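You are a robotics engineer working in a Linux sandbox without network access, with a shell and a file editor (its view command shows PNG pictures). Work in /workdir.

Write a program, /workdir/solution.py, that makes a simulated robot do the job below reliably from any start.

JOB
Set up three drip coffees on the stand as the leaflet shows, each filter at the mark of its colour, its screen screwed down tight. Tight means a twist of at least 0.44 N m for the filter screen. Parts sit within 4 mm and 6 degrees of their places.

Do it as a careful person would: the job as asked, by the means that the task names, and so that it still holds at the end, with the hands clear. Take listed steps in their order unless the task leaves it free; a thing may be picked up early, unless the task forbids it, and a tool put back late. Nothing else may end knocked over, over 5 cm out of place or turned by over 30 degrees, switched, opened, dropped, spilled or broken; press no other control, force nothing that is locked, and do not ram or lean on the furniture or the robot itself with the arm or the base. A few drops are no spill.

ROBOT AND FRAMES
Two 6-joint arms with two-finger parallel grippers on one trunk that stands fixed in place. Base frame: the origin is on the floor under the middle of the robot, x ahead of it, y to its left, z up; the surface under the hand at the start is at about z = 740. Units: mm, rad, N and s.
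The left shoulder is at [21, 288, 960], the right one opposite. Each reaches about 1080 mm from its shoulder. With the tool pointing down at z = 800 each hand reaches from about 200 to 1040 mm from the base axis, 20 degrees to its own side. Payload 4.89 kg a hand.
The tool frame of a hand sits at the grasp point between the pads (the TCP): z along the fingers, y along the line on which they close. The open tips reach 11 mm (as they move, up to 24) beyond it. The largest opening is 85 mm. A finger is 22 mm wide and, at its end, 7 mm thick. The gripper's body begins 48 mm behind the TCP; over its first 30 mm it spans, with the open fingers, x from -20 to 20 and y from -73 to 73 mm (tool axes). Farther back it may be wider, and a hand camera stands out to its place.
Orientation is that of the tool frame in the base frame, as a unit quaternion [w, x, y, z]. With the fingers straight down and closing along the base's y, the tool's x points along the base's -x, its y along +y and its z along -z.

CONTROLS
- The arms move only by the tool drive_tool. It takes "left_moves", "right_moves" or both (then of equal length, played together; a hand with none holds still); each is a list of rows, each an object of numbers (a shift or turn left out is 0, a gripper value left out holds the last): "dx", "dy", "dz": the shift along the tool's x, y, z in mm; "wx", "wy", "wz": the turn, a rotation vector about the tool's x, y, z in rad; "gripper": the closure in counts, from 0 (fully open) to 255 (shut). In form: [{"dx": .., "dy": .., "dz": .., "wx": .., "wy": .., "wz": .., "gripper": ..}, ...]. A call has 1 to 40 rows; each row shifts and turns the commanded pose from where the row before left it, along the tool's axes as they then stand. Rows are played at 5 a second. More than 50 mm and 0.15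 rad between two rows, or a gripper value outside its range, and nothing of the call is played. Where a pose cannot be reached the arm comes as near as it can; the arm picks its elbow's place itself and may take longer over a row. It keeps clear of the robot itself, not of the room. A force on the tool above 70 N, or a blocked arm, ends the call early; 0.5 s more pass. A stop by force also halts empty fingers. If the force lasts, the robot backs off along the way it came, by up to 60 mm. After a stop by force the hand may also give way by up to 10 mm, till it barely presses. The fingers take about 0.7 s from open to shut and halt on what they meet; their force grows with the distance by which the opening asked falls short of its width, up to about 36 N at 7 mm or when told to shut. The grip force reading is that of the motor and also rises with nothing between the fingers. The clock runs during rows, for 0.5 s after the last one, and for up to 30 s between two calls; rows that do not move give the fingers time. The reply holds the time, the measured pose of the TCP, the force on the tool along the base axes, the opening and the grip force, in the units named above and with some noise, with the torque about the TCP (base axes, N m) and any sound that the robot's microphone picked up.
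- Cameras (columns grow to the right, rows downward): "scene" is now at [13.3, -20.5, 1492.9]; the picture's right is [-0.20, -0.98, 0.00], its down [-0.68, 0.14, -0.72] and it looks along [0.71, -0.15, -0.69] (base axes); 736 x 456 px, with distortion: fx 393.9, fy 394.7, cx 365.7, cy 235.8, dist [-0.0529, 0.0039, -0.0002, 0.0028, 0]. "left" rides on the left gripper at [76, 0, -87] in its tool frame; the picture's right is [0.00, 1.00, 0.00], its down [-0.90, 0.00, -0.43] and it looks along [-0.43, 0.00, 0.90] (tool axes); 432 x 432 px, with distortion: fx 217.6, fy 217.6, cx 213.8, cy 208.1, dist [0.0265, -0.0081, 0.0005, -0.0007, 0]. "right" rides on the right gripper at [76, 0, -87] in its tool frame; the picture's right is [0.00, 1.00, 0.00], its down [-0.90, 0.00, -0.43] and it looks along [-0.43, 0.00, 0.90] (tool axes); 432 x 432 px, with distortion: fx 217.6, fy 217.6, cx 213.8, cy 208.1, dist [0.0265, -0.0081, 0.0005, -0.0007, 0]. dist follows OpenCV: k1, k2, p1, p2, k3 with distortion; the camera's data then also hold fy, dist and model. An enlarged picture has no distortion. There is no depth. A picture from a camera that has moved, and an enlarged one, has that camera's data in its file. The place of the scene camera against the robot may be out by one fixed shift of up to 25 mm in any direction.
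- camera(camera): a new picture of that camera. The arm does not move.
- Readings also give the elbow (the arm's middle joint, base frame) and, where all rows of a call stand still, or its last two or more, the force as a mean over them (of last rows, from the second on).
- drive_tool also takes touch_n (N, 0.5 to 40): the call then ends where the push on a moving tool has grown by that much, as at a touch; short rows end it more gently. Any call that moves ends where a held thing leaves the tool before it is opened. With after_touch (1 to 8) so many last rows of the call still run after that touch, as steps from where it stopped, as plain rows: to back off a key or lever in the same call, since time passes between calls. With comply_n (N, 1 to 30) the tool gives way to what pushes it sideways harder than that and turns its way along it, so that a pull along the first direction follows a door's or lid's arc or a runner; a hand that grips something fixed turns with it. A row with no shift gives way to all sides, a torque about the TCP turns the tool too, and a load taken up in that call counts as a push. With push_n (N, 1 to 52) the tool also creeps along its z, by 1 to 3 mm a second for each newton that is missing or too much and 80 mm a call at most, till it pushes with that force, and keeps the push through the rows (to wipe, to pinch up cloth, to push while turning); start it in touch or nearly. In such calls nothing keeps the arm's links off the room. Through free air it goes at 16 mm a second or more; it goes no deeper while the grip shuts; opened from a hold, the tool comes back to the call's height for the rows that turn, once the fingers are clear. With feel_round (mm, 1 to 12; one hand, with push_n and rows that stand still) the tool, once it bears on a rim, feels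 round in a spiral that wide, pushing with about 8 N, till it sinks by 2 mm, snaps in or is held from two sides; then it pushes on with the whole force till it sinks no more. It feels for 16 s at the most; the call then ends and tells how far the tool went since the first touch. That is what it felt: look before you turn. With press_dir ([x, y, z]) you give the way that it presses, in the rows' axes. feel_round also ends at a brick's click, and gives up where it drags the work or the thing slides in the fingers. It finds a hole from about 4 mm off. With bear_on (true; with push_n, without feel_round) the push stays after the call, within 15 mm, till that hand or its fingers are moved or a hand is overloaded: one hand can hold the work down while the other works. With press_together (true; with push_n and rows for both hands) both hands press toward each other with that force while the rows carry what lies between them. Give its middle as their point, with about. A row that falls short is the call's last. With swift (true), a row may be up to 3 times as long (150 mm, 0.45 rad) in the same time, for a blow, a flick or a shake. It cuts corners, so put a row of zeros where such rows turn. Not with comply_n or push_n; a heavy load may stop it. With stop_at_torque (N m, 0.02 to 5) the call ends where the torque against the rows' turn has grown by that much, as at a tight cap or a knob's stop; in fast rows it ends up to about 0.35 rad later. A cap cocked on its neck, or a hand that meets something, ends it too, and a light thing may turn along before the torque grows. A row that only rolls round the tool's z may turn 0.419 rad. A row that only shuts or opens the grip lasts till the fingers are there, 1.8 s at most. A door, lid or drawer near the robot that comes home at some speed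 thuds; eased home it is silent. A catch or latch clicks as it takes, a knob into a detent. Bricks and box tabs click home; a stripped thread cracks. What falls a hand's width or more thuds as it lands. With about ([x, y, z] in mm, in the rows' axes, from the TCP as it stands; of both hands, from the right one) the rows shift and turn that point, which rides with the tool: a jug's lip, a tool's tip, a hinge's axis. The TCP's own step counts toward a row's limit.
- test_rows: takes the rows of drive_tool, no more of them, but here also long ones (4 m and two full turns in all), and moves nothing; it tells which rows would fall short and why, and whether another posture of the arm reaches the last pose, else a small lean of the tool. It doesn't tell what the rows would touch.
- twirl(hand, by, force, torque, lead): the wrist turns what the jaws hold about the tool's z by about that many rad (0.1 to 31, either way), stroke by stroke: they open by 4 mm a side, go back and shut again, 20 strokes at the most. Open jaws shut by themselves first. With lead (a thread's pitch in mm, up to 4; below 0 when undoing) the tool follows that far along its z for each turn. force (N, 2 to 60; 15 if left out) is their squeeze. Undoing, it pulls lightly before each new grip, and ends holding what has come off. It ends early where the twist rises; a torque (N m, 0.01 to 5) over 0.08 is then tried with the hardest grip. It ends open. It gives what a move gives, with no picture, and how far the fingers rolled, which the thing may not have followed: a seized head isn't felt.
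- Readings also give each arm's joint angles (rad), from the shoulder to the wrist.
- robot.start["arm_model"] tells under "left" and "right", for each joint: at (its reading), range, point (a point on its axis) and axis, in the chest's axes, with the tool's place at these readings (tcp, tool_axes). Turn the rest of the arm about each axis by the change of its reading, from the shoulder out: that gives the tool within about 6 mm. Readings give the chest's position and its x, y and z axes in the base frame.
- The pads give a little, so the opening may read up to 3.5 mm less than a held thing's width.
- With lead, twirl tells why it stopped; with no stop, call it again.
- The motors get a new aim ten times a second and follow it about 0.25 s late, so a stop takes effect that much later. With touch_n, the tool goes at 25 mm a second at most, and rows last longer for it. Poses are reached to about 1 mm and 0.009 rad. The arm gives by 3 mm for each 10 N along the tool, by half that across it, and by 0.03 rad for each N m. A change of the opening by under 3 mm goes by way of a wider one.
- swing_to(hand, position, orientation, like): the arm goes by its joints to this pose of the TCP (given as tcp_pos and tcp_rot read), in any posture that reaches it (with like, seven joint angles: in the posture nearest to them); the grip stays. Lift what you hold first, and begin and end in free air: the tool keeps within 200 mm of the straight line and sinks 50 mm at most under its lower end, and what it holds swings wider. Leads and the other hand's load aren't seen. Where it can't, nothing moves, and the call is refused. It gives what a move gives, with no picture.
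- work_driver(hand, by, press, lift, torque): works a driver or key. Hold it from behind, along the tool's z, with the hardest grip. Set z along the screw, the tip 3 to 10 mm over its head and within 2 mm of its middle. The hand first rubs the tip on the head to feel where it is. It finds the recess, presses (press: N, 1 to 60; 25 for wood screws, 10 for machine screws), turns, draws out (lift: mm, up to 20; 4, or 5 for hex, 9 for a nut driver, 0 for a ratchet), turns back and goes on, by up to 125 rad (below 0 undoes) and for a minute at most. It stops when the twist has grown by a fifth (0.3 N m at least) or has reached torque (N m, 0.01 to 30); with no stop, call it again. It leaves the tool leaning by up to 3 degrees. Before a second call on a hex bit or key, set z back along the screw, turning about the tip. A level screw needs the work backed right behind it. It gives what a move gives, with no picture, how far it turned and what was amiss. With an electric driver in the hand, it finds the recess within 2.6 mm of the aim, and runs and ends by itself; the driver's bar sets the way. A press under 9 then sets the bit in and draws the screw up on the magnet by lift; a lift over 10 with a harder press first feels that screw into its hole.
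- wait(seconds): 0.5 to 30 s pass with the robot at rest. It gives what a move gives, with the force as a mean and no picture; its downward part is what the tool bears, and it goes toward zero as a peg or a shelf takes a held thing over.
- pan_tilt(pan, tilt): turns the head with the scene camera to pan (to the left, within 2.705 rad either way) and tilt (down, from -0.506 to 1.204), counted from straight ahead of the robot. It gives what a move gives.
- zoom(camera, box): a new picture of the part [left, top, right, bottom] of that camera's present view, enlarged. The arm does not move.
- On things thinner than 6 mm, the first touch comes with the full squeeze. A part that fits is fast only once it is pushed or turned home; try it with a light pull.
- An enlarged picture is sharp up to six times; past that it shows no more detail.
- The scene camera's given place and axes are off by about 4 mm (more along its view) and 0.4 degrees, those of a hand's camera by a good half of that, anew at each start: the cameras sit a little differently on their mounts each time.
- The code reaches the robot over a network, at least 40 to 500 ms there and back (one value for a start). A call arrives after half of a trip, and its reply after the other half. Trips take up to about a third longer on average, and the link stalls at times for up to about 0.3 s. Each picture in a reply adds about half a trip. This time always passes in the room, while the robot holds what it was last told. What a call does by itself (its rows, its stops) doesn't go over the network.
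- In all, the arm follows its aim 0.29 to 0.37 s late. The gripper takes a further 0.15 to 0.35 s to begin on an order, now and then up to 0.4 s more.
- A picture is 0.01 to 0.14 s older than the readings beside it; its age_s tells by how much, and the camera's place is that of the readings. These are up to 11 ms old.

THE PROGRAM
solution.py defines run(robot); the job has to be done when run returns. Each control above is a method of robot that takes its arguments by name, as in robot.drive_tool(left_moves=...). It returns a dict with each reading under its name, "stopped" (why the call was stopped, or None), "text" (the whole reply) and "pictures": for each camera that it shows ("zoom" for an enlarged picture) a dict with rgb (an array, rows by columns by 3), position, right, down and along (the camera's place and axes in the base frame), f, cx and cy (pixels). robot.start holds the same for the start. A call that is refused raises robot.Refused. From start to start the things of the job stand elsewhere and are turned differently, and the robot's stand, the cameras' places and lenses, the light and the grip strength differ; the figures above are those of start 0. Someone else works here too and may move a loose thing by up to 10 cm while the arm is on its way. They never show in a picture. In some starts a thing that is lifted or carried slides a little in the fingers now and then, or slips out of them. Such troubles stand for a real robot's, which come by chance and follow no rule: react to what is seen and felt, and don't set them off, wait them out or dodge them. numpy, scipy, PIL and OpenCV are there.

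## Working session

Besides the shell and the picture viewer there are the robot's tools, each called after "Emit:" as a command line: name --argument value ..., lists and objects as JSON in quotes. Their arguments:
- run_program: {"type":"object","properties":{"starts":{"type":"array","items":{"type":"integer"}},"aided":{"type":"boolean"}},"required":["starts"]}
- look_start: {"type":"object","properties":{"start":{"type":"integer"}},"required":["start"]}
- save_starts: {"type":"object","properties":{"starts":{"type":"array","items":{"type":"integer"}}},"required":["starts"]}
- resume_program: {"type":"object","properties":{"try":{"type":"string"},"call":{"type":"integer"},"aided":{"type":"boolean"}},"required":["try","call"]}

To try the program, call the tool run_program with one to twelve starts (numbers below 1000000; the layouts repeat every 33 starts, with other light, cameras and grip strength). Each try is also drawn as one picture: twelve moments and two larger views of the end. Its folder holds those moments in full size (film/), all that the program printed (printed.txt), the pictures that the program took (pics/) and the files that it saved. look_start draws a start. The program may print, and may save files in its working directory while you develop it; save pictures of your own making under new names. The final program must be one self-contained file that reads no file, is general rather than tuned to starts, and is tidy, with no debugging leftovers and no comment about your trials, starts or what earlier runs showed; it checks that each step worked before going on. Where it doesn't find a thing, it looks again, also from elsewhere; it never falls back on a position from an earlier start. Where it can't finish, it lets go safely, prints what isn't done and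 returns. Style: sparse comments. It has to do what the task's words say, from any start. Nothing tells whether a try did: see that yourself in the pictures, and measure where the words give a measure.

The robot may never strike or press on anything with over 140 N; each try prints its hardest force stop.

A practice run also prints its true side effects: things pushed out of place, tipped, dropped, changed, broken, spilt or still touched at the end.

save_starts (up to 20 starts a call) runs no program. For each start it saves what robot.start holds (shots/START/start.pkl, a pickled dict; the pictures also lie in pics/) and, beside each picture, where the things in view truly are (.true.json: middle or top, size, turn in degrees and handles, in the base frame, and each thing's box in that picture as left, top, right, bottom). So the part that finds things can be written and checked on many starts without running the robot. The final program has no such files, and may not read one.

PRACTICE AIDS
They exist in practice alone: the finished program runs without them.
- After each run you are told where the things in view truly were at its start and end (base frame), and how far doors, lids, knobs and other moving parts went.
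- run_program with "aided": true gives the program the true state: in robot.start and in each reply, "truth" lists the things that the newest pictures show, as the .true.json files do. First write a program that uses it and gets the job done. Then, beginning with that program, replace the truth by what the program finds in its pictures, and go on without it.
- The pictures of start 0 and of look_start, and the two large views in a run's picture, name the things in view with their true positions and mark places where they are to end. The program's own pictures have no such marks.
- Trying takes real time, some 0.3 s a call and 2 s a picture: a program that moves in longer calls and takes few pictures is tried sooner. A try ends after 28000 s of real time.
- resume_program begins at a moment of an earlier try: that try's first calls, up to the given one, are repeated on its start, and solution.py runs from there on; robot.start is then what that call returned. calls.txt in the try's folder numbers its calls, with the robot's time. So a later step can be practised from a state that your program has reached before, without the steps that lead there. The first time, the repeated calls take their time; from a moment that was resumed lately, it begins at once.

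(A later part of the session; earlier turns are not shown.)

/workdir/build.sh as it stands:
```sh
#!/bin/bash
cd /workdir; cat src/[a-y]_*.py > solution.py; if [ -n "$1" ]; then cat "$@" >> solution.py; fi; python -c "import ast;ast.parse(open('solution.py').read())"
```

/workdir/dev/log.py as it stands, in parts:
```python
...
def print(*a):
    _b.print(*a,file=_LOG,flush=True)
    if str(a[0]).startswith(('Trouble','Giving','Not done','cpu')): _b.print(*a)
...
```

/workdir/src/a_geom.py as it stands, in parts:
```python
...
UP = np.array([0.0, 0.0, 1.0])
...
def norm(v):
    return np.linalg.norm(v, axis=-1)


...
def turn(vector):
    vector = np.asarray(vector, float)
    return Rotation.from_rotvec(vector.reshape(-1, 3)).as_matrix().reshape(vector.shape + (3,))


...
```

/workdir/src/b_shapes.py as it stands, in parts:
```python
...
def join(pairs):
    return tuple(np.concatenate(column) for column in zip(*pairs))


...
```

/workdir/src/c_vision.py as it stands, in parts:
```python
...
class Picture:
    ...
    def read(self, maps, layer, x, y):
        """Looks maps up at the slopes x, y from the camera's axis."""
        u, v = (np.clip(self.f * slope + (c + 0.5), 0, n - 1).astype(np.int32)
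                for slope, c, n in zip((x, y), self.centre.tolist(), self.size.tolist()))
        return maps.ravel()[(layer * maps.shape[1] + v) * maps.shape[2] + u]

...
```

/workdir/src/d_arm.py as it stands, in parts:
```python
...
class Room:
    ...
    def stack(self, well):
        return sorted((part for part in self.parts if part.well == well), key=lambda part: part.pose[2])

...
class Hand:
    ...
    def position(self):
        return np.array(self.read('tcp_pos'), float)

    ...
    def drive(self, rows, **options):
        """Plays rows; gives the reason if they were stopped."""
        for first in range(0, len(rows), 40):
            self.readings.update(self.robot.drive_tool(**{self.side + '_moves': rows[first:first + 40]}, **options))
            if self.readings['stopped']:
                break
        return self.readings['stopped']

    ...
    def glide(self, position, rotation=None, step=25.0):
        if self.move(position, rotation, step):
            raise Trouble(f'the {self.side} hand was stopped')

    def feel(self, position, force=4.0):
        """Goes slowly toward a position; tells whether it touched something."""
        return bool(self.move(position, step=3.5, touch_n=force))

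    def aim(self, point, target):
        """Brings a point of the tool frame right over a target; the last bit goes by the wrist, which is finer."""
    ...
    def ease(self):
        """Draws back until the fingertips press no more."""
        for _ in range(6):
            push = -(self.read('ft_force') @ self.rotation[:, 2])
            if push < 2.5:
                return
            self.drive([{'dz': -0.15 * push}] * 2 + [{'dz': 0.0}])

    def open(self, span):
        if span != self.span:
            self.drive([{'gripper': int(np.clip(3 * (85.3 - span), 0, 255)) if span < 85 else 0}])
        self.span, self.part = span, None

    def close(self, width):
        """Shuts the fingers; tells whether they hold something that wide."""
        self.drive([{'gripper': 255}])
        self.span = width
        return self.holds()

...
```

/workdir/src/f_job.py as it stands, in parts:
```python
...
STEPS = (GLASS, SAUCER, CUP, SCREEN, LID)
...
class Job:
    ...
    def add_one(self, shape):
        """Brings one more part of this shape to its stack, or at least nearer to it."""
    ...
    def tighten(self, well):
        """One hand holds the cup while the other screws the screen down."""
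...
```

```bash
cd /workdir; cat dev/x0.py | sed -n 1,106p | cut -c1-220; for d in 010 011 012 013 016; do echo == $d; grep -v "^    T " runs/${d}_start3/printed.txt | cut -c1-260 | tail -25; done
```

```text
import numpy as np, json, pickle, time
from scipy.spatial.transform import Rotation as Rot
def q2R(q): return Rot.from_quat([q[1],q[2],q[3],q[0]]).as_matrix()
def R2q(R):
    q=Rot.from_matrix(R).as_quat(); return [float(q[3]),float(q[0]),float(q[1]),float(q[2])]
def rv(v): return Rot.from_rotvec(v).as_matrix()
DOWN=np.diag([-1.,1,-1])
def ori(yaw=0,lean=0):
    # yaw about z, lean: fingers tip forward (deg)
    return rv([0,0,np.radians(yaw)])@rv([0,-np.radians(lean),0])@DOWN
CAMP=np.array([76.,0,-87]); CAMA=np.array([-0.428,0,0.9036])
class Rob:
    def __init__(s,robot):
        s.r=robot; s.last=dict(robot.start); s.truth=robot.start.get('truth')
    def upd(s,r):
        s.last.update(r); return r
    def pose(s,h): return np.array(s.last[h+'_tcp_pos']),q2R(s.last[h+'_tcp_rot'])
    def rows(s,p0,R0,p,R,step=40,astep=0.13):
        w=Rot.from_matrix(R0.T@R).as_rotvec()
        n=max(1,int(np.ceil(max(np.linalg.norm(p-p0)/step,np.linalg.norm(w)/astep))))
        out=[];Rc=R0
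        for i in range(n):
            d=Rc.T@(p-p0)/n
            out.append(dict(dx=float(d[0]),dy=float(d[1]),dz=float(d[2]),wx=float(w[0]/n),wy=float(w[1]/n),wz=float(w[2]/n)))
            Rc=Rc@rv(w/n)
        return out
    def drive(s,h,rows,**kw):
        for i in range(0,len(rows),40):
            r=s.upd(s.r.drive_tool(**{h+'_moves':rows[i:i+40]},**kw))
            if r['stopped']: print('  stopped',r['stopped']); break
        return r
    def move(s,h,p,R=None,step=40,grip=None,**kw):
        p0,R0=s.pose(h); R=R0 if R is None else R
        rows=s.rows(p0,R0,np.array(p,float),R,step)
        if grip is not None: rows[0]['gripper']=grip
        r=s.drive(h,rows,**kw)
        p1,R1=s.pose(h)
        print(h,'move',np.round(p,1),'err',np.round(p1-p,1),round(float(np.degrees(np.linalg.norm(Rot.from_matrix(R.T@R1).as_rotvec()))),2),'F',r[h+'_ft_force'],'T',r[h+'_wrist_torque'],'open',r[h+'_opening'],'t',r['t'])
        return r
    def grip(s,h,g,n=1):
        r=s.drive(h,[dict(gripper=g)]*n); print(h,'grip',g,r[h+'_opening'],r[h+'_finger_force'],r[h+'_ft_force'],r['t']); return r
    def cam(s,c):
        r=s.r.camera(camera=c); s.truth=r.get('truth'); return r['pictures'][c]
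    def zoom_at(s,c,P,rad):
        if c=='scene':
            k=s.scene if hasattr(s,'scene') else s.r.start['pictures']['scene']
            pos,rt,dn,al=k['position'],k['right'],k['down'],k['along']
        else:
            k=s.r.start['pictures'][c]; p,R=s.pose(c)
            pos=p+R@CAMP; al=R@CAMA; rt=R[:,1]; dn=np.cross(al,rt)
        v=np.array(P)-pos; z=v@al
        u=k['cx']+k['f']*(v@rt)/z; w=k['cy']+k['f']*(v@dn)/z; r=k['f']*rad/z
        H,W=k['rgb'].shape[:2]
        box=[int(max(0,u-r)),int(max(0,w-r)),int(min(W,u+r)),int(min(H,w+r))]
        rr=s.r.zoom(camera=c,box=box); s.truth=rr.get('truth')
        return rr['pictures']['zoom']
    def view(s,h,P,R,dist,rad,off=0):
        a=R@rv([0,np.radians(off),0])@CAMA
        c=np.array(P)-a*dist
        s.move(h,c-R@CAMP,R)
        return s.zoom_at(h,P,rad)
def find(tr,name): return [np.array(t['centre']) for t in tr if t['name']==name]
def tr(B,name=None):
    B.cam('scene')
    for t in B.truth:
        if name is None or any(n in t['name'] for n in name): print('    T',t['name'],t['centre'],t['yaw'],t['tilt'],t['foot_top_z'])
def fine(B,h,p,R):
    B.move(h,p,R); B.move(h,p,R,step=20)
class Rob2(Rob):
    def __init__(s,robot):
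        s.r=robot; s.last=dict(robot.start); s.upd(robot.wait(seconds=.5)); s.cmd={h:s.pose(h) for h in('left','right')}
        s.k={c:s.cam(c) for c in('scene',)}
    def sync(s,h): s.cmd[h]=s.pose(h)
    def rep(s,h,tag,r):
        p1,R1=s.pose(h); p,R=s.cmd[h]
        print(h,tag,np.round(p1,1),'err',np.round(p1-p,1),np.round(np.degrees(Rot.from_matrix(R1@R.T).as_rotvec()),1),'F',r[h+'_ft_force'],'T',r[h+'_wrist_torque'],'open',r[h+'_opening'],'t',r['t'],extra(r))
    def move(s,h,p,R=None,step=40,grip=None,astep=.13,**kw):
        p0,R0=s.cmd[h]; R=R0 if R is None else R; p=np.array(p,float)
        rows=s.rows(p0,R0,p,R,step,astep)
        if grip is not None: rows[0]['gripper']=grip
        r=s.drive(h,rows,**kw); s.cmd[h]=(p,R); s.rep(h,'move',r)
        if r['stopped'] or 'push_n' in kw: s.sync(h)
        return r
    def fine(s,h,p,R=None,tol=.5):
        p=np.array(p,float); s.move(h,p,R); R=s.cmd[h][1]
        for i in range(4):
            m,Rm=s.pose(h)
            if np.linalg.norm((m-p)[:2])<tol: break
            s.cmd[h]=(p+.7*(m-p),R); s.move(h,p,R)
    def zoom_at(s,c,P,rad):
        if c=='scene':
            k=s.k['scene']; pos,rt,dn,al=k['position'],k['right'],k['down'],k['along']
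        else:
            if c not in s.k: s.k[c]=s.cam(c)
            k=s.k[c]; p,R=s.pose(c)
            pos=p+R@CAMP; al=R@CAMA; rt=R[:,1]; dn=np.cross(al,rt)
        v=np.array(P)-pos; z=v@al
        u=k['cx']+k['f']*(v@rt)/z; w=k['cy']+k['f']*(v@dn)/z; r=k['f']*rad/z
        H,W=k['rgb'].shape[:2]
        box=[int(max(0,u-r)),int(max(0,w-r)),int(min(W,u+r)),int(min(H,w+r))]
        rr=s.r.zoom(camera=c,box=box); s.truth=rr.get('truth')
        for t in s.truth or []:
            if np.hypot(*(np.array(t['centre'][:2])-P[:2]))<30: print('    T',t['name'],t['centre'],t['yaw'],t['tilt'],t['foot_top_z'],{k:v for k,v in t.items() if k not in('name','centre','yaw','tilt','foot_top_z','size
        return rr['pictures']['zoom']
def extra(r):
    return [l for l in r['text'].split('\n') if not l.startswith(('t:','left_','right_','chest','head','left joints','right joints'))]
== 010
right grip 190 22.0 0.1 [0.0, -0.4, 0.0] 413.1
right move [832.8 -69.8 901.5] err [ 0.3  0.  -0.5] [-0.2 -0.2  0.1] F [0.4, 0.1, -0.4] T [0.01, 0.01, -0.01] open 22.0 t 415.0 []
right grip 255 15.6 44.7 [-0.9, 0.0, 0.5] 416.5
[(0.28, 15.6), (0.23, 16.0), (0.2, 16.0), (0.14, 16.0), (0.11, 16.0), (0.08, 15.8), (0.15, 15.8), (0.24, 15.8), (0.29, 15.8), (0.29, 15.8), (0.23, 15.8), (0.2, 15.8), (0.16, 15.8), (0.11, 15.7)] 44.9 [-0.3, 0.2, 0.2]
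     [('er cup', [833.0, -70.0, 852.0], 139.0, 0), ('screen', [833.0, -70.0, 866.0], -30.0, 0)]
right grip 190 22.2 0.0 [0.2, -0.5, 1.0] 431.0
right move [832.1 -70.6 898.1] err [-0.4 -0.8  0.1] [-0.1 -0.  -0.2] F [0.0, 0.3, -0.6] T [0.01, -0.01, 0.01] open 22.2 t 433.1 []
right grip 255 15.6 44.6 [-0.1, 0.8, -0.1] 434.4
[(0.29, 15.6), (0.26, 16.0), (0.18, 16.0), (0.17, 16.0), (0.1, 16.0), (0.06, 15.6), (0.15, 15.6), (0.23, 15.6), (0.3, 15.6), (0.3, 15.8), (0.22, 15.8), (0.2, 15.8), (0.15, 15.8), (0.08, 15.7)] 44.6 [0.2, 0.2, -0.6]
     [('er cup', [833.0, -70.0, 852.0], 138.0, 0), ('screen', [833.0, -70.0, 866.0], -30.0, 0)]
right grip 190 21.0 0.1 [0.2, 0.2, -0.3] 450.5
right move [832.7 -69.9 899.2] err [ 0.2 -0.1  0.2] [-0.   0.1 -0.1] F [-0.1, 0.6, -0.7] T [0.0, -0.03, -0.04] open 21.0 t 452.6 []
right twirl [832.5 -69.8 898.7] err [ 0.   0.  -0.3] [ 1.000e-01  0.000e+00 -1.147e+02] F [1.2, 0.8, -0.6] T [-0.01, 0.0, 0.0] open 24.0 t 462.4 ['fingers rolled: 2.007', 'strokes: 2']
     [('er cup', [833.0, -69.0, 852.0], 139.0, 0), ('screen', [833.0, -69.0, 866.0], -30.0, 0)]
== 011
right grip 190 22.0 0.1 [0.0, -0.4, 0.0] 413.1
right move [831.9 -69.9 899.5] err [-0.7 -0.3 -0.5] [-0.2  0.1  0.4] F [0.4, 0.1, -0.4] T [0.01, 0.01, -0.01] open 22.0 t 418.4 []
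right grip 255 15.6 44.7 [-0.7, 1.8, 0.7] 419.9
right fast [832.1 -70.3 899.7] err [-0.5 -0.7 -0.3] [ -0.1  -0.1 -93.6] F [1.8, 0.0, -0.7] T [0.05, -0.05, 0.11] open 15.6 t 421.4 []
     [('er cup', [832.0, -70.0, 852.0], 139.0, 0), ('screen', [832.0, -70.0, 866.0], -31.0, 0)]
right swift [831.9 -69.3 899.7] err [-0.7  0.3 -0.3] [-4.000e-01 -1.000e-01 -1.692e+02] F [-0.4, 0.1, -0.4] T [-0.02, 0.01, 0.22] open 15.8 t 422.8 []
     [('er cup', [833.0, -70.0, 852.0], 138.0, 0), ('screen', [833.0, -69.0, 866.0], -31.0, 0)]
right grip 198 19.1 0.0 [0.1, 0.1, -1.0] 424.4
right move [831.4 -69.9 899.8] err [-1.2 -0.3 -0.2] [-0.1 -0.1 -0. ] F [0.2, 0.9, 0.3] T [-0.01, 0.01, 0.0] open 19.5 t 429.9 []
right move [831.5 -70.1 899. ] err [-1.1 -0.5  0. ] [-0.1 -0.1 -0. ] F [-0.5, 0.2, -1.0] T [0.01, -0.01, 0.0] open 19.5 t 430.8 []
right move [832.1 -70.2 898.9] err [-0.5 -0.6 -0.1] [-0.1 -0.1 -0. ] F [-0.1, 0.0, -0.4] T [0.0, -0.04, -0.01] open 19.5 t 431.7 []
right move [832.1 -70.2 898.9] err [-0.5 -0.6 -0.1] [-0.1 -0.1 -0. ] F [0.1, -0.4, -0.2] T [0.0, 0.0, 0.02] open 19.5 t 432.6 []
right move [832.3 -69.4 899. ] err [-0.3  0.2  0. ] [-0.1 -0.1 -0. ] F [-0.2, -0.1, 0.6] T [0.01, 0.01, 0.01] open 19.3 t 433.5 []
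  stopped stopped in row 12 (right hand): the force on the tool changed by as much as was asked; the commanded pose now lies on the row's line, as far along as the tool got
right move [833.3 -68.7 871.4] err [0.7 0.9 6.4] [-0.1 -0.1 -0. ] F [0.1, 0.2, 1.1] T [-0.03, 0.0, -0.05] open 19.3 t 436.7 ["stopped in row 12 (right hand): the force on the tool changed by as much as was asked; the commanded pose now lies on the row's line, 
right grip 255 15.1 43.9 [0.1, 0.0, 0.5] 438.7
[(0.09, 15.1, 0.5, 871.6), (0.08, 15.1, -0.4, 871.7), (0.15, 14.9, 2.6, 871.6), (0.23, 14.9, 2.8, 871.6), (0.28, 15.4, 3.0, 871.6), (0.27, 15.4, 2.1, 871.6), (0.22, 15.4, 2.3, 871.6), (0.18, 15.4, 3.3, 871.6), (0.14, 15.4, 2.6, 871.6)] 43.6 [-0.3, -1.3, 2.6] [
     [('er cup', [833.0, -69.0, 852.0], 138.0, 0), ('screen', [833.0, -69.0, 866.0], -31.0, 0)]
[(0.1, 15.4, 11.2, 871.5), (0.12, 15.4, 21.1, 871.5), (0.18, 14.8, 23.7, 871.5), (0.34, 14.8, 24.1, 871.5), (0.44, 15.0, 23.4, 871.4), (0.47, 15.0, 26.3, 871.4), (0.51, 15.0, 26.3, 871.4), (0.48, 15.5, 25.0, 871.6), (0.46, 15.5, 24.6, 871.6)] 43.8 [-2.7, -5.8,
     [('er cup', [833.0, -69.0, 852.0], 137.0, 0), ('screen', [833.0, -69.0, 866.0], -40.0, 0)]
== 012
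[(0.45, 15.6, 25.7), (0.4, 15.6, 24.4), (0.35, 15.6, 26.3), (0.3, 15.6, 24.0), (0.34, 15.1, 25.3), (0.46, 15.1, 25.9), (0.45, 15.1, 24.9), (0.52, 15.5, 25.3), (0.44, 15.5, 24.8), (0.42, 15.5, 24.0)] 44.1 [-5.5, -5.5, 24.0] [3.6, 4.4, 0.0] [833.7, -70.4, 871.3]
     [('er cup', [834.0, -68.0, 852.0], 137.0, 0), ('screen', [834.0, -68.0, 866.0], -41.0, 0)]
[(0.4, 15.5, 31.0), (0.38, 15.5, 32.0), (0.43, 15.5, 32.8), (0.41, 15.5, 33.3), (0.49, 15.5, 32.8), (0.47, 15.5, 31.9), (0.54, 15.5, 32.8), (0.52, 16.1, 31.1), (0.48, 16.1, 31.2), (0.43, 16.1, 33.3)] 44.0 [-7.7, -2.8, 33.3] [4.7, 2.9, 0.8] [833.9, -69.1, 871.1
     [('er cup', [834.0, -68.0, 852.0], 136.0, 0), ('screen', [835.0, -68.0, 866.0], -43.0, 0)]
[(0.4, 16.1, 39.2), (0.36, 16.1, 41.1), (0.42, 16.1, 42.3), (0.45, 16.1, 42.5), (0.54, 16.1, 41.6), (0.58, 16.1, 41.3), (0.56, 16.7, 41.5), (0.53, 16.7, 41.4), (0.56, 16.7, 42.5), (0.48, 16.2, 41.0)] 43.8 [-1.3, -1.6, 41.0] [3.6, 2.7, 0.5] [835.5, -68.6, 871.0
     [('er cup', [834.0, -69.0, 852.0], 136.0, 0), ('screen', [834.0, -69.0, 866.0], -44.0, 0)]
[(0.41, 16.2, 47.5), (0.41, 16.2, 50.6), (0.47, 16.2, 51.4), (0.55, 16.2, 51.4), (0.57, 16.2, 52.3), (0.6, 16.4, 49.9), (0.59, 16.4, 53.1), (0.56, 16.4, 52.1), (0.53, 16.4, 52.8), (0.47, 16.4, 52.2)] 43.9 [0.0, -3.9, 52.2] [2.2, 4.1, 0.5] [837.4, -70.1, 870.8]
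     [('er cup', [833.0, -68.0, 852.0], 136.0, 0), ('screen', [833.0, -68.0, 866.0], -45.0, 0)]
[(0.46, 16.1, 51.3), (0.55, 16.1, 53.5), (0.63, 16.1, 49.7), (0.66, 16.1, 51.9), (0.63, 16.3, 53.4), (0.6, 16.3, 50.8), (0.57, 16.3, 52.8), (0.53, 16.3, 51.7), (0.49, 16.3, 53.0), (0.48, 16.3, 52.8)] 43.3 [-2.2, -13.8, 52.8] [0.9, 7.3, 0.6] [836.9, -72.7, 870.
     [('er cup', [833.0, -67.0, 852.0], 136.0, 0), ('screen', [833.0, -67.0, 866.0], -46.0, 0)]
== 013
right grip 198 19.2 0.1 [0.0, -0.2, -0.4] 340.9
right move [832.  -69.9 899.4] err [-0.4 -0.1 -0.6] [-0.3  0.3  0.2] F [0.3, 0.1, -0.1] T [-0.01, -0.01, 0.0] open 19.2 t 346.2 []
right move [832.  -70.  898.2] err [-0.4 -0.2 -0.8] [-0.3  0.3  0.1] F [0.5, -0.2, 0.3] T [0.04, 0.01, -0.04] open 19.2 t 347.1 []
  stopped stopped in row 12 (right hand): the force on the tool changed by as much as was asked; the commanded pose now lies on the row's line, as far along as the tool got
right move [832.5 -70.  872.2] err [ 0.1 -0.2  7.2] [-0.3  0.3  0.1] F [0.5, -0.1, 0.9] T [-0.01, 0.02, 0.01] open 19.2 t 350.2 ["stopped in row 12 (right hand): the force on the tool changed by as much as was asked; the commanded pose now lies on the row's li
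right move [831.7 -69.8 873. ] err [-0.8  0.2 -0.7] [ 0.1 -0.  -0. ] F [1.0, 0.5, -1.0] T [0.03, -0.02, -0.02] open 19.2 t 351.1 []
right grip 255 15.5 44.7 [1.0, 1.5, -0.6] 352.4
336.0
[(0.04, -0.2), (0.05, -0.3), (0.06, 0.0), (0.03, 0.0), (0.06, 0.8)] 44.5 [1.1, 2.6, 0.8] [-0.7, -1.4, 2.7] [832.1, -69.6, 873.3]
319.0
[(0.05, 10.0), (0.04, 19.6), (0.05, 27.7), (0.06, 38.6), (0.04, 45.5), (0.07, 48.5), (0.03, 48.6), (0.05, 48.7)] 44.6 [-5.9, -1.2, 48.7] [3.9, -0.6, 0.4] [832.8, -69.3, 871.7]
295.0
right move [832.7 -69.3 871.7] err [ 0.3  0.5 -2.3] [ 0.1 -0.1  0. ] F [-5.8, -0.4, 45.7] T [-0.25, 0.15, 0.03] open 15.6 t 365.4 []
right grip 198 19.6 0.1 [-0.5, 0.1, 0.9] 367.5
right move [832.9 -69.2 871.6] err [ 0.5  0.6 -2.4] [ 0.1  0.2 -0.3] F [-5.5, -1.9, 43.7] T [-0.04, 0.17, -0.09] open 19.6 t 369.4 []
right grip 255 15.3 42.4 [-5.1, -2.0, 44.3] 371.1
[(0.02, 44.3), (0.04, 44.0), (0.06, 44.2), (0.05, 44.1), (0.05, 43.8), (0.03, 44.1), (0.05, 44.0), (0.07, 43.5)] 42.3 [-3.8, -2.4, 43.5] [2.7, -0.5, -0.8] [832.9, -69.5, 871.6]
285.0
[(0.03, 43.3, 283.0), (0.06, 43.9, 281.0), (0.03, 44.5, 280.0), (0.03, 43.4, 278.0), (0.06, 44.4, 276.0), (0.06, 45.3, 275.0), (0.05, 44.6, 273.0), (0.05, 43.5, 271.0), (0.04, 44.2, 269.0), (0.06, 44.6, 268.0), (0.03, 44.0, 266.0), (0.08, 41.8, 264.0), (0.08, 
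[(0.03, 37.5, 239.0), (0.07, 35.3, 237.0), (0.03, 36.3, 235.0), (0.04, 36.2, 234.0), (0.06, 34.9, 232.0), (0.04, 35.7, 230.0), (0.06, 35.4, 228.0), (0.04, 35.1, 227.0), (0.06, 35.3, 225.0), (0.05, 35.3, 224.0), (0.06, 34.4, 222.0), (0.03, 35.9, 220.0), (0.08, 
== 016
    6/  38 #7 stand [822.23 -68.78 752.     0.     0.     4.72] ['red', 'gold', 'blue'] table [606.45 -71.31   0.  ] leaflet [ 1.01802e+03 -9.13300e+01 -1.00000e-01] boards [[808.91, 248.75, 0.0], [810.34, -380.71, 0.0]] missing [] shift [ 0.   0.  -6.8]
  mount [ 0.27 -1.29 -0.51] [0.13 0.09 0.3 ] stand [824.91 -69.71] 269.96 4 truth d=[-0.1  0.3  0. ] tilt 0
  mount [-0.21  0.07 -2.7 ] [-0.25  0.01  0.12] stand [824.6  -69.47] 269.91 4 truth d=[-0.4  0.5  0. ] tilt 0
   72/ 133 #25 stand [824.75 -69.59 752.     0.     0.     4.71] ['red', 'gold', 'blue'] table [608.98 -72.12   0.  ] leaflet [ 1.02054e+03 -9.21400e+01 -1.00000e-01] boards [[811.43, 247.95, 0.0], [812.87, -381.51, 0.0]] missing [] shift [ 2.5 -0.8 -6.8]
```

View /workdir/start0/pics/000_scene.png

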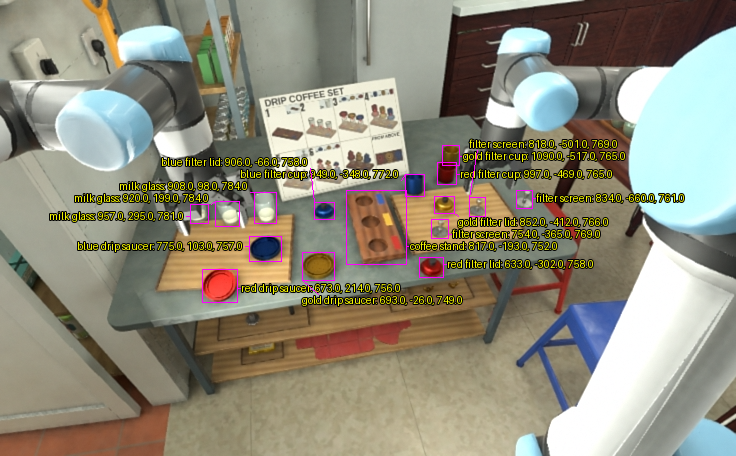

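```bash
cd /workdir; cat > dev/x1.py <<'EOF'

def _to_do(j):
    room=j.room
    d=[len(room.stack(w)) for w in range(3)]
    if max(d)==4: return (lambda: j.tighten(int(np.argmax(d)))) if not j.tight else None
    return lambda: j.add_one(STEPS[max(d)])
Job.to_do=_to_do
Job.review=lambda j:None
def _wrench(j,h,H):
    p0,r0=h.position,h.rotation
    c=(p0+r0@[0,0,20])
    def yaw():
        T=h.readings.get('truth') or []
        y={t['name'][-3:]:t['yaw'] for t in T if norm(np.array(t['centre'][:2])-p0[:2])<15}
        return y.get('een',0)-y.get('cup',0)
    def ax(k): return k.read('wrist_torque')[2]+np.cross(k.position-c,k.read('ft_force'))[2]/1000
    def tw(): return '%d/%d'%(round(100*ax(h)),round(-100*ax(H)))
    def trial(name,tilt=(0,0),off=0,push=52,extra=0,fast=0,grip=True,n=12):
        R=r0@turn(np.radians([tilt[0],tilt[1],0]))
        P=p0+r0@[off,0,-8]-R@[0,0,-8]
        h.glide(h.position+4*UP); h.glide(P+4*UP,R); h.aim(np.zeros(3),P)
        t=h.feel(h.position-8*UP,6); z=h.position[2]
        if grip: h.close(16)
        h.drive([{'dz':0.}]*4,push_n=push)
        o={'push_n':push}
        if extra: h.drive([{'dz':extra/4}]*4); o={}
        y0=yaw(); out=[]; F=[]
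        for i in range(n):
            R=h.rotation; w=R.T@[0,0,-(fast or .06)]; ab=R.T@(np.r_[c[:2],h.position[2]]-h.position)
            if fast: s=h.drive([{'wz':fast}]*3,stop_at_torque=.56,**o); out.append(str((bool(s),tw())))
            else: s=h.drive([dict(zip(('wx','wy','wz'),w.tolist()))],about=ab.tolist(),**o); out.append(tw())
            F.append(round(h.read('ft_force')[2]))
        print('Trouble-no',name,'z %.1f %.1f'%(z,h.position[2]),' '.join(out),y0,yaw(),'F',min(F),max(F),h.read('ft_force'),h.read('wrist_torque'),h.read('opening'),h.read('finger_force'),h.readings['stopped'])
        h.ease(); h.open(19)
    trial('base',n=20)
    trial('tilt y+2',tilt=(0,2))
    trial('tilt x+2',tilt=(2,0))
    trial('tilt y-2.5 off5',tilt=(0,-2.5),off=5)
    trial('tilt y+2.5 off-5',tilt=(0,2.5),off=-5)
    trial('tilt xy off-4',tilt=(2,2.5),off=-4)
    trial('63 N',extra=3.3)
    trial('base',n=12)
Job.wrench=_wrench
EOF
./build.sh dev/log.py dev/x1.py
```

```text
(no output)
```

Emit:
run_program --starts '[8,7]' --aided true

```text
start 8: the program ran to its end; ended at 700 s after 398 calls; force stops 0; side effects: none; picture: runs/021_start8/film.png
truly, at the start (base frame, mm): coffee stand middle [825.0, -120.0, 752.0], turned -90.0 degrees; milk glass middle [780.0, 319.0, 784.0], turned -174.0 degrees; red drip saucer middle [741.0, 230.0, 757.0], turned -114.0 degrees; red filter cup middle [632.0, -571.0, 765.0], turned 150.0 degrees; red filter lid middle [823.0, -579.0, 766.0], turned 103.0 degrees; milk glass middle [953.0, 268.0, 782.0], turned -39.0 degrees; gold drip saucer middle [672.0, -186.0, 749.0], turned -63.0 degrees; gold filter cup middle [930.0, -359.0, 773.0], turned -171.0 degrees; gold filter lid middle [743.0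, -547.0, 766.0], turned -92.0 degrees; milk glass middle [799.0, 104.0, 784.0], turned -153.0 degrees; blue drip saucer middle [670.0, 83.0, 753.0], turned 83.0 degrees; blue filter cup middle [974.0, -459.0, 770.0], turned 128.0 degrees; blue filter lid middle [736.0, -424.0, 766.0], turned -146.0 degrees; filter screen middle [849.0, -317.0, 769.0], turned 13.0 degrees; filter screen middle [846.0, -414.0, 769.0], turned -178.0 degrees; filter screen middle [897.0, -552.0, 769.0], turned -76.0 degrees
truly, at the end (base frame, mm): coffee stand middle [825.0, -120.0, 752.0], turned -90.0 degrees; milk glass middle [835.0, -214.0, 788.0], turned 147.0 degrees; red drip saucer middle [741.0, 230.0, 757.0], turned -114.0 degrees; red filter cup middle [632.0, -571.0, 765.0], turned 150.0 degrees; red filter lid middle [823.0, -579.0, 766.0], turned 103.0 degrees; milk glass middle [953.0, 268.0, 782.0], turned -39.0 degrees; gold drip saucer middle [672.0, -186.0, 749.0], turned -63.0 degrees; gold filter cup middle [930.0, -359.0, 773.0], turned -171.0 degrees; gold filter lid middle [743.0, -547.0, 766.0], turned -92.0 degrees; milk glass middle [799.0, 104.0, 784.0], turned -153.0 degrees; blue drip saucer middle [835.0, -215.0, 827.0], turned 43.0 degrees; blue filter cup middle [835.0, -216.0, 852.0], turned 133.0 degrees; blue filter lid middle [736.0, -424.0, 766.0], turned -146.0 degrees; filter screen middle [849.0, -317.0, 769.0], turned 13.0 degrees; filter screen middle [835.0, -216.0, 866.0], turned -167.0 degrees; filter screen middle [897.0, -552.0, 769.0], turned -76.0 degrees
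Trouble-no base z 871.4 870.7 31/21 39/32 46/41 43/41 39/46 35/40 33/42 36/42 41/36 40/40 45/45 46/45 54/53 42/42 42/36 43/36 40/32 40/32 39/30 45/34 -285.0 -297.0 F 49 53 [-5.2, -8.1, 53.1] [0.07, 0.18, 0.47] 16.3 30.3 None
Trouble-no tilt y+2 z 871.8 870.7 21/15 34/31 40/31 37/35 47/36 51/38 46/43 49/43 42/49 51/46 44/45 53/50 -297.0 -297.0 F 50 52 [-5.4, -7.7, 49.5] [0.07, -0.07, 0.56] 16.0 30.8 None
Trouble-no tilt x+2 z 871.8 870.7 30/23 32/32 39/40 35/38 44/45 52/51 47/51 46/47 46/46 39/46 38/44 38/43 -297.0 -298.0 F 49 54 [-5.2, -1.9, 50.7] [0.25, 0.12, 0.4] 16.3 30.8 None
Trouble-no tilt y-2.5 off5 z 872.0 871.0 31/24 29/24 29/34 36/38 46/47 45/51 44/48 48/47 45/47 42/47 42/46 44/40 -298.0 -298.0 F 48 53 [-6.0, -4.1, 52.8] [-0.19, 0.58, 0.43] 16.0 30.5 None
Trouble-no tilt y+2.5 off-5 z 875.3 870.7 44/27 60/56 64/57 57/66 74/74 74/76 75/80 71/76 80/80 91/88 81/87 75/77 -298.0 -300.0 F 45 53 [-10.5, -0.7, 52.6] [-0.02, -0.04, 0.8] 16.4 31.0 None
Trouble-no tilt xy off-4 z 872.0 870.7 39/37 42/42 48/46 53/49 46/51 53/52 52/60 55/60 50/59 54/55 47/53 48/50 -300.0 -300.0 F 50 53 [-6.7, 1.3, 51.5] [0.47, -0.34, 0.49] 16.2 31.3 None
Trouble-no 63 N z 871.7 870.9 37/29 34/36 32/31 30/37 33/39 44/42 50/50 41/50 43/46 38/44 39/41 35/41 -300.0 -299.0 F 50 53 [-2.9, -5.1, 49.7] [0.04, 0.38, 0.38] 15.8 30.8 None
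Trouble-no base z 871.4 870.9 26/25 26/27 30/29 32/32 35/36 44/43 52/50 41/49 40/46 38/43 39/43 39/40 -300.0 -299.0 F 49 53 [-3.1, -7.5, 51.6] [-0.03, 0.45, 0.42] 16.1 31.5 None
Not done at well 1: glass, saucer, cup, screen, lid, screwing down
Not done at well 2: glass, saucer, cup, screen, lid, screwing down
Not done at well 3: lid
cpu 61 s, real 1399 s, peak 205 MB

start 7: the program ran to its end; ended at 737 s after 436 calls; force stops 0; side effects: none; picture: runs/021_start7/film.png
truly, at the start (base frame, mm): coffee stand middle [875.0, -70.0, 752.0], turned -90.0 degrees; milk glass middle [853.0, 136.0, 784.0], turned -115.0 degrees; red drip saucer middle [957.0, 164.0, 757.0], turned -109.0 degrees; red filter cup middle [1055.0, -509.0, 765.0], turned 136.0 degrees; red filter lid middle [960.0, -461.0, 766.0], turned -81.0 degrees; milk glass middle [969.0, 448.0, 776.0], turned 175.0 degrees; gold drip saucer middle [712.0, 135.0, 750.0], turned -10.0 degrees; gold filter cup middle [894.0, -349.0, 773.0], turned -176.0 degrees; gold filter lid middle [728.0, -289.0, 763.0], turned 179.0 degrees; milk glass middle [748.0, -103.0, 776.0], turned -62.0 degrees; blue drip saucer middle [715.0, 357.0, 750.0], turned -10.0 degrees; blue filter cup middle [1055.0, -391.0, 765.0], turned 95.0 degrees; blue filter lid middle [745.0, -370.0, 766.0], turned -80.0 degrees; filter screen middle [856.0, -253.0, 769.0], turned 73.0 degrees; filter screen middle [873.0, -426.0, 769.0], turned 78.0 degrees; filter screen middle [695.0, -464.0, 761.0], turned 54.0 degrees
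truly, at the end (base frame, mm): coffee stand middle [875.0, -70.0, 752.0], turned -90.0 degrees; milk glass middle [883.0, -68.0, 788.0], turned -141.0 degrees; red drip saucer middle [957.0, 164.0, 757.0], turned -109.0 degrees; red filter cup middle [1055.0, -509.0, 765.0], turned 136.0 degrees; red filter lid middle [960.0, -461.0, 766.0], turned -81.0 degrees; milk glass middle [738.0, 3.0, 776.0], turned 131.0 degrees; gold drip saucer middle [884.0, -69.0, 827.0], turned -98.0 degrees; gold filter cup middle [885.0, -70.0, 852.0], turned -166.0 degrees; gold filter lid middle [728.0, -289.0, 763.0], turned 179.0 degrees; milk glass middle [748.0, -103.0, 776.0], turned -62.0 degrees; blue drip saucer middle [715.0, 357.0, 750.0], turned -10.0 degrees; blue filter cup middle [1055.0, -391.0, 765.0], turned 95.0 degrees; blue filter lid middle [745.0, -370.0, 766.0], turned -80.0 degrees; filter screen middle [856.0, -253.0, 769.0], turned 73.0 degrees; filter screen middle [873.0, -426.0, 769.0], turned 78.0 degrees; filter screen middle [885.0, -70.0, 866.0], turned 85.0 degrees
Trouble: the stand is not where it was
Trouble-no base z 871.7 870.9 25/17 40/36 40/38 42/33 39/34 38/33 39/35 48/32 48/32 54/38 48/41 48/45 46/47 45/44 43/44 37/42 44/51 45/46 52/54 53/55 266.0 254.0 F 47 54 [-8.8, -3.1, 51.9] [0.06, 0.19, 0.54] 16.8 26.4 None
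Trouble-no tilt y+2 z 871.4 870.7 39/24 43/41 43/48 48/51 47/48 44/53 46/49 48/46 50/47 52/56 51/51 53/51 253.0 253.0 F 48 54 [-5.6, -6.9, 52.5] [-0.13, -0.03, 0.54] 16.5 26.7 None
Trouble-no tilt x+2 z 871.8 870.7 42/29 43/41 45/42 50/50 48/52 43/48 46/47 47/57 37/47 48/51 50/52 43/47 253.0 253.0 F 47 53 [-9.0, -4.3, 52.9] [0.07, 0.1, 0.45] 17.1 26.0 None
Trouble-no tilt y-2.5 off5 z 871.7 871.1 40/25 44/36 45/46 49/51 45/48 42/53 46/54 41/49 42/52 50/52 51/48 47/54 252.0 252.0 F 49 54 [-5.1, -7.7, 54.1] [0.0, 0.76, 0.47] 16.4 27.3 None
Trouble-no tilt y+2.5 off-5 z 871.8 870.8 22/16 41/33 47/46 54/51 69/65 62/65 49/61 47/58 53/53 61/59 65/64 66/67 253.0 252.0 F 46 54 [-3.5, -6.6, 51.9] [-0.19, 0.01, 0.68] 16.3 26.6 None
Trouble-no tilt xy off-4 z 873.5 870.8 36/26 53/37 58/59 56/60 56/59 47/55 44/50 41/47 45/45 44/49 53/59 60/62 252.0 252.0 F 44 53 [-7.4, -4.0, 51.5] [0.02, -0.49, 0.63] 16.4 26.0 None
Trouble-no 63 N z 871.3 871.0 32/25 42/40 42/40 39/42 45/46 44/46 40/48 36/42 39/44 39/40 47/43 48/49 252.0 252.0 F 48 51 [-7.5, -7.5, 49.5] [-0.06, 0.36, 0.52] 16.4 26.6 None
Trouble-no base z 871.5 870.9 35/22 41/38 43/41 45/49 44/42 45/48 41/47 39/45 39/44 42/51 51/44 49/51 252.0 252.0 F 46 53 [-6.4, -7.7, 52.9] [-0.05, 0.39, 0.52] 16.0 26.5 None
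Not done at well 1: glass, saucer, cup, screen, lid, screwing down
Not done at well 2: lid
Not done at well 3: glass, saucer, cup, screen, lid, screwing down
cpu 98 s, real 1389 s, peak 219 MB
```

```bash
cd /workdir; ls runs/010_start3; grep -n "twirl" runs/010_start3/*.py runs/010_start3/*.txt dev/*.py | cut -c1-250; grep -h "finger_force\|  tw " runs/021_start7/log.txt | head -14 | cut -c1-200; grep -v "  tw " runs/021_start7/log.txt | cut -c1-220 | head -60
```

```text
calls.txt
film
film.png
pics
printed.txt
solution.py
runs/010_start3/solution.py:123:    r=B.upd(robot.twirl(hand=h,by=2,force=60,torque=0.55,lead=1.0)); B.rep(h,'twirl',r); B.sync(h); truth()
runs/010_start3/calls.txt:62:62 103.2 s twirl
runs/010_start3/calls.txt:64:64 105.5 s twirl
runs/010_start3/calls.txt:66:66 107.8 s twirl
runs/010_start3/calls.txt:82:82 164.2 s twirl
runs/010_start3/calls.txt:84:84 193.4 s twirl
runs/010_start3/calls.txt:257:257 462.4 s twirl
runs/010_start3/printed.txt:18:right twirl [832.5 -69.8 898.7] err [ 0.   0.  -0.3] [ 1.000e-01  0.000e+00 -1.147e+02] F [1.2, 0.8, -0.6] T [-0.01, 0.0, 0.0] open 24.0 t 462.4 ['fingers rolled: 2.007', 'strokes: 2']
    tw False 0.05 -0.02 [-1.0, -2.9, 1.5] [885.7, -70.2, 900.3] 15.7 ([('cup', -160.0), ('een', 122.0)], 188)
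    tw False 0.05 -0.01 [-0.4, -2.8, 6.8] [885.2, -70.2, 899.5] 16.1 ([('cup', -160.0), ('een', 161.0)], 196)
    tw False 0.03 -0.02 [1.0, -3.8, 2.6] [885.1, -69.9, 897.0] 15.5 ([('cup', -160.0), ('een', -160.0)], 201)
    tw True -0.08 0.1 [0.3, -1.2, 0.5] [884.9, -70.4, 898.1] 15.7 ([('cup', -160.0), ('een', 105.0)], 207)
    tw False -0.03 0.01 [-5.2, -2.4, 39.5] [884.3, -69.2, 871.4] 15.6 ([('cup', -161.0), ('een', 105.0)], 220)
    tw False 0.25 -0.15 [-7.4, -3.2, 46.9] [884.5, -69.2, 871.3] 15.6 ([('cup', -161.0), ('een', 103.0)], 221)
    tw False 0.4 -0.33 [-8.2, -1.8, 50.6] [884.6, -69.1, 871.3] 15.6 ([('cup', -161.0), ('een', 100.0)], 222)
    tw False 0.4 -0.35 [-4.6, -3.5, 51.9] [884.6, -69.1, 871.2] 15.6 ([('cup', -161.0), ('een', 98.0)], 223)
    tw False 0.42 -0.3 [-7.3, -3.0, 51.6] [885.1, -69.1, 871.0] 15.6 ([('cup', -162.0), ('een', 96.0)], 224)
    tw False 0.39 -0.32 [-5.6, -4.1, 51.3] [884.9, -69.3, 871.0] 15.6 ([('cup', -162.0), ('een', 96.0)], 225)
    tw False 0.38 -0.3 [-4.6, -3.1, 51.5] [885.2, -69.4, 871.0] 15.6 ([('cup', -162.0), ('een', 95.0)], 226)
    tw False 0.4 -0.32 [-4.7, -4.2, 50.9] [885.3, -69.6, 871.0] 15.3 ([('cup', -162.0), ('een', 94.0)], 227)
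    tw False 0.49 -0.29 [-5.7, -4.4, 53.6] [885.1, -69.8, 870.9] 15.7 ([('cup', -163.0), ('een', 93.0)], 228)
    tw False 0.49 -0.29 [-5.0, -4.9, 52.6] [885.0, -69.8, 870.9] 15.7 ([('cup', -163.0), ('een', 92.0)], 229)
    6/  42 #7 stand [868.38 -70.52 752.     0.     0.     4.71] ['red', 'gold', 'blue'] table [635.67 -71.04   0.  ] leaflet [ 1.02984e+03 -3.09700e+01 -3.00000e-02] boards [[856.03, 247.12, 0.01], [853.79, -389.59, -0.0
  truth [('gold filter lid', [728.0, -289.0, 763.0], 15)]
  mount [ 1.65  1.16 -3.01] [-0.08 -0.07  0.19] stand [875.05 -70.49] 270.0 4 truth d=[ 0.1 -0.5  0. ] tilt 0
  mount [-0.03  0.47  1.34] [-0.14  0.11 -0.01] stand [874.76 -70.29] 269.85 4 truth d=[-0.2 -0.3  0. ] tilt 0
   88/ 118 #29 stand [874.91 -70.39 752.     0.     0.     4.71] ['red', 'gold', 'blue'] table [642.2 -70.9   0. ] leaflet [ 1.03637e+03 -3.08400e+01 -3.00000e-02] boards [[862.56, 247.26, 0.01], [860.32, -389.46, -0.01]
  150/ 195 #51 PICK glass [967. 447. 779.] left head 345 lean 38
  #55 measure glass 0.78 [968.5 448.3 776. ] moved [-0.2  0.2 -0.4] tilt 0.7 truth d=[-0.5  0.3  0. ] tilt 0
    feel left False short [ 1.2  1.4 -0.4] F [-0.1, 0.1, 0.0]
  166/ 216 #59 PLACE glass [ 882.8 -164.4  788. ] 2 head 300
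Trouble: the stand is not where it was
  171/ 226 #61 PLACE glass [737.2   4.1 776. ] None head 300
  #65 measure glass 0.72 [738.5   4.6 796. ] moved [-0.2 -0.3 -1.9] tilt 0.9 truth d=[-0.5  0.6 -2. ] tilt 1
    held [-12.7   0.3  26.4] [ 34.5  -0.6 -45.8] open 54.6
    aim [ 0.5  -0.06]
    feel left True short [ 1.6 -0.9  3.6] F [-0.1, 0.3, -0.2]
  #75 measure glass 0.73 [738.    3.  775.6] moved [-0.3 -0.2  1.6] tilt 0.3 truth d=[-0.  -0.  -0.4] tilt 0
  196/ 294 #81 stand [874.91 -70.39 752.     0.     0.     4.71] ['red', 'gold', 'blue'] table [660.47 -71.22   0.  ] leaflet [ 1.03637e+03 -3.07800e+01 -3.00000e-02] boards [[862.13, 247.14, 0.0], [860.08, -381.97, 0.0]
  truth [('gold filter lid', [728.0, -289.0, 763.0], 15)]
  196/ 295 #81 PICK glass [859. 136. 781.] left head 315 lean 20
  #85 measure glass 0.76 [852.8 136.  781. ] moved [ 0.3  0.1 -1.7] tilt 0.8 truth d=[-0.2 -0.  -3. ] tilt 0
    feel left False short [1.1 0.5 2.2] F [-0.5, 0.3, 0.3]
  234/ 334 #89 PLACE glass [882.9 -70.4 788. ] 1 head 300
  stand [875.01 -70.16 752.     0.     0.     4.71] truth d=[ 0.  -0.2 -0. ] tilt 0
  #94 measure glass 0.72 [884.2 -71.9 815.1] moved [ 0.4 -0.4  3. ] tilt 0.7 truth d=[0.2 0.1 0.1] tilt 1
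    held [-6.3 -0.1 27.9] [ 19.1   0.4 -54. ] open 54.7
    aim [ 0.14 -0.05]
    feel left True short [ 0.  -2.3  5.2] F [-0.1, 0.4, 0.9]
  #99 measure glass 0.79 [882.6 -72.4 787.8] moved [-0.3  0.1 -0.5] tilt 1.2 truth d=[-0.4 -0.4 -0.2] tilt 0
  249/ 361 #99 PICK gold saucer [709. 135. 754.] right head 180 lean 0
  #104 measure gold saucer 0.94 [712.1 135.5 750.1] moved [0.6 0.4 0.1] tilt 1.3 truth d=[0.1 0.5 0.1] tilt 1
    aim [-0.53 -0.31]
    feel right False short [ 0.5 -1.1 -1.2] F [-0.6, 0.2, 0.6]
  277/ 396 #113 PLACE gold saucer [882.6 -72.4 826.5] 1 head 105
  #115 measure glass 0.80 [883.2 -71.9 787.7] moved [ 0.6  0.5 -0.3] tilt 0.7 truth d=[ 0.2  0.1 -0.3] tilt 0
  #117 measure gold saucer 0.87 [881.6 -71.6 848.4] moved [0.1 0.  0.2] tilt 0.5 truth d=[-0.4  0.4  0.4] tilt 0
    held [1.  0.1 9.6] [  0.3   0.5 -57.3] open 78.9
    aim [-0.59 -0.12]
    feel right True short [0.5 0.3 5.3] F [0.2, 0.0, 1.2]
  #127 measure gold saucer 0.93 [884.1 -71.4 827.2] moved [-0.2 -0.1  0. ] tilt 0.3 truth d=[ 0.1 -0.4  0.2] tilt 0
  297/ 437 #127 PICK gold cup [ 902. -353.  769.] right head 45 lean 10
  #131 measure gold cup 0.85 [ 893.4 -349.7  772.2] moved [ 0.  -0.1  0.6] tilt 0.8 truth d=[-0.6 -0.7 -0.8] tilt 0
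    feel right False short [ 1.5  1.7 -0.3] F [-0.5, 0.5, 0.2]
  314/ 466 #135 PLACE gold cup [884.2 -71.8 852. ] 1 head 60
  #138 measure gold saucer 0.83 [884.2 -71.5 826.8] moved [0.  0.3 0.3] tilt 0.7 truth d=[ 0.2 -0.5 -0.2] tilt 0
  #140 measure gold cup 0.72 [882.9 -71.1 877.9] moved [-0.5 -0.3  0.6] tilt 0.6 truth d=[-0.1 -1.1 -0.1] tilt 0
    held [-4.2 -0.3 19.1] [ 10.2   0.1 -56.4] open 54.7
    aim [-0.25  0.2 ]
    feel right True short [-0.2  1.6  3.1] F [-0.2, 0.1, -0.2]
  #147 measure gold cup 0.91 [884.9 -69.8 851.5] moved [ 0.7  0.4 -0.4] tilt 0.3 truth d=[-0.1 -0.8 -0.5] tilt 0
  330/ 501 #147 PICK screen [ 691. -461.  766.] right head 30 lean 10
  #152 measure screen 0.89 [ 695.4 -464.1  761.7] moved [-0.4 -0.4 -2.7] tilt 0.5 truth d=[ 0.4 -0.1  0.7] tilt 0
    feel right False short [ 1.2  0.  -0.5] F [-0.3, 0.3, -0.8]
  345/ 522 #156 PLACE screen [885.  -69.7 871. ] 1 head 60
  #159 measure gold cup 0.97 [885.2 -69.5 852.2] moved [0.2 0.1 0.2] tilt 0.1 truth d=[ 0.2 -0.5  0.2] tilt 0
  #161 measure screen 0.77 [888.6 -68.4 912.8] moved [0.2 0.4 0.4] tilt 0.3 truth d=[0.6 0.6 0.8] tilt 0
    held [-3.  -0.1 35.7] [ 10.2  -0.1 -56.4] open 16.0
    aim [ 0.01 -0.02]
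    feel right True short [2.3 0.8 6.9] F [-1.0, 0.6, 1.0]
  #167 measure screen 0.86 [885.5 -70.6 871.1] moved [-1.9 -2.  -0.9] tilt 0.5 truth d=[-0.5 -0.6  0.1] tilt 0
  361/ 556 #167 TIGHTEN 1
```

```bash
cd /workdir; grep -n "STOP\|#[0-9]* \[" runs/021_start*/log.txt | cut -c1-330 | tail -20; grep -n -B4 -A2 "63 N" runs/021_start8/log.txt | cut -c1-200; grep -h "open\|finger" runs/018_start*/printed.txt | head -3; sed -n 340,372p runs/021_start8/calls.txt
```

```text
runs/021_start7/log.txt:71:    #207 STOP stopped in row 12 (right hand): the torque grew by the amount asked; the commanded pose is now the measured one
runs/021_start8/log.txt:58:    #167 STOP stopped in row 12 (right hand): the torque grew by the amount asked; the commanded pose is now the measured one
runs/021_start8/log.txt:63:    #182 STOP stopped in row 4 (right hand): the torque grew by the amount asked; the commanded pose is now the measured one
170-Trouble-no tilt xy off-4 z 872.0 870.7 39/37 42/42 48/46 53/49 46/51 53/52 52/60 55/60 50/59 54/55 47/53 48/50 -300.0 -300.0 F 50 53 [-6.7, 1.3, 51.5] [0.47, -0.34, 0.49] 16.2 31.3 None
171-    aim [0.3 0.1]
172-    feel right False short [ 1.  -0.5  3.3] F [-1.1, 0.8, 5.0]
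173-    tw False 0.04 0.01 [-8.0, -1.0, 44.5] [836.5, -216.9, 871.1] 15.6 ([('cup', 133.0), ('een', -167.0)], 350)
174:Trouble-no 63 N z 871.7 870.9 37/29 34/36 32/31 30/37 33/39 44/42 50/50 41/50 43/46 38/44 39/41 35/41 -300.0 -299.0 F 50 53 [-2.9, -5.1, 49.7] [0.04, 0.38, 0.38] 15.8 30.8 None
175-    aim [-0.1  0.3]
176-    feel right True short [0.2 0.6 3. ] F [0.5, -1.0, 1.5]
Trouble: the fingers missed the glass
Giving up: the fingers missed the glass
Trouble: the fingers missed the screen
340 611.2 s drive_tool
341 612.7 s drive_tool
342 614.2 s drive_tool
343 615.7 s drive_tool
344 617.2 s drive_tool
345 618.5 s drive_tool
346 621.0 s drive_tool
347 622.2 s drive_tool
348 623.7 s drive_tool
349 625.6 s drive_tool
350 627.4 s drive_tool
351 629.0 s drive_tool
352 630.2 s drive_tool
353 631.3 s drive_tool
354 632.4 s drive_tool
355 633.5 s drive_tool
356 634.5 s drive_tool
357 635.6 s drive_tool
358 636.7 s drive_tool
359 637.8 s drive_tool
360 638.9 s drive_tool
361 640.1 s drive_tool
362 641.2 s drive_tool
363 642.3 s drive_tool
364 643.8 s drive_tool
365 645.2 s drive_tool
366 646.7 s drive_tool
367 648.2 s drive_tool
368 649.7 s drive_tool
369 651.0 s drive_tool
370 653.2 s drive_tool
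371 654.6 s drive_tool
372 655.9 s drive_tool
```

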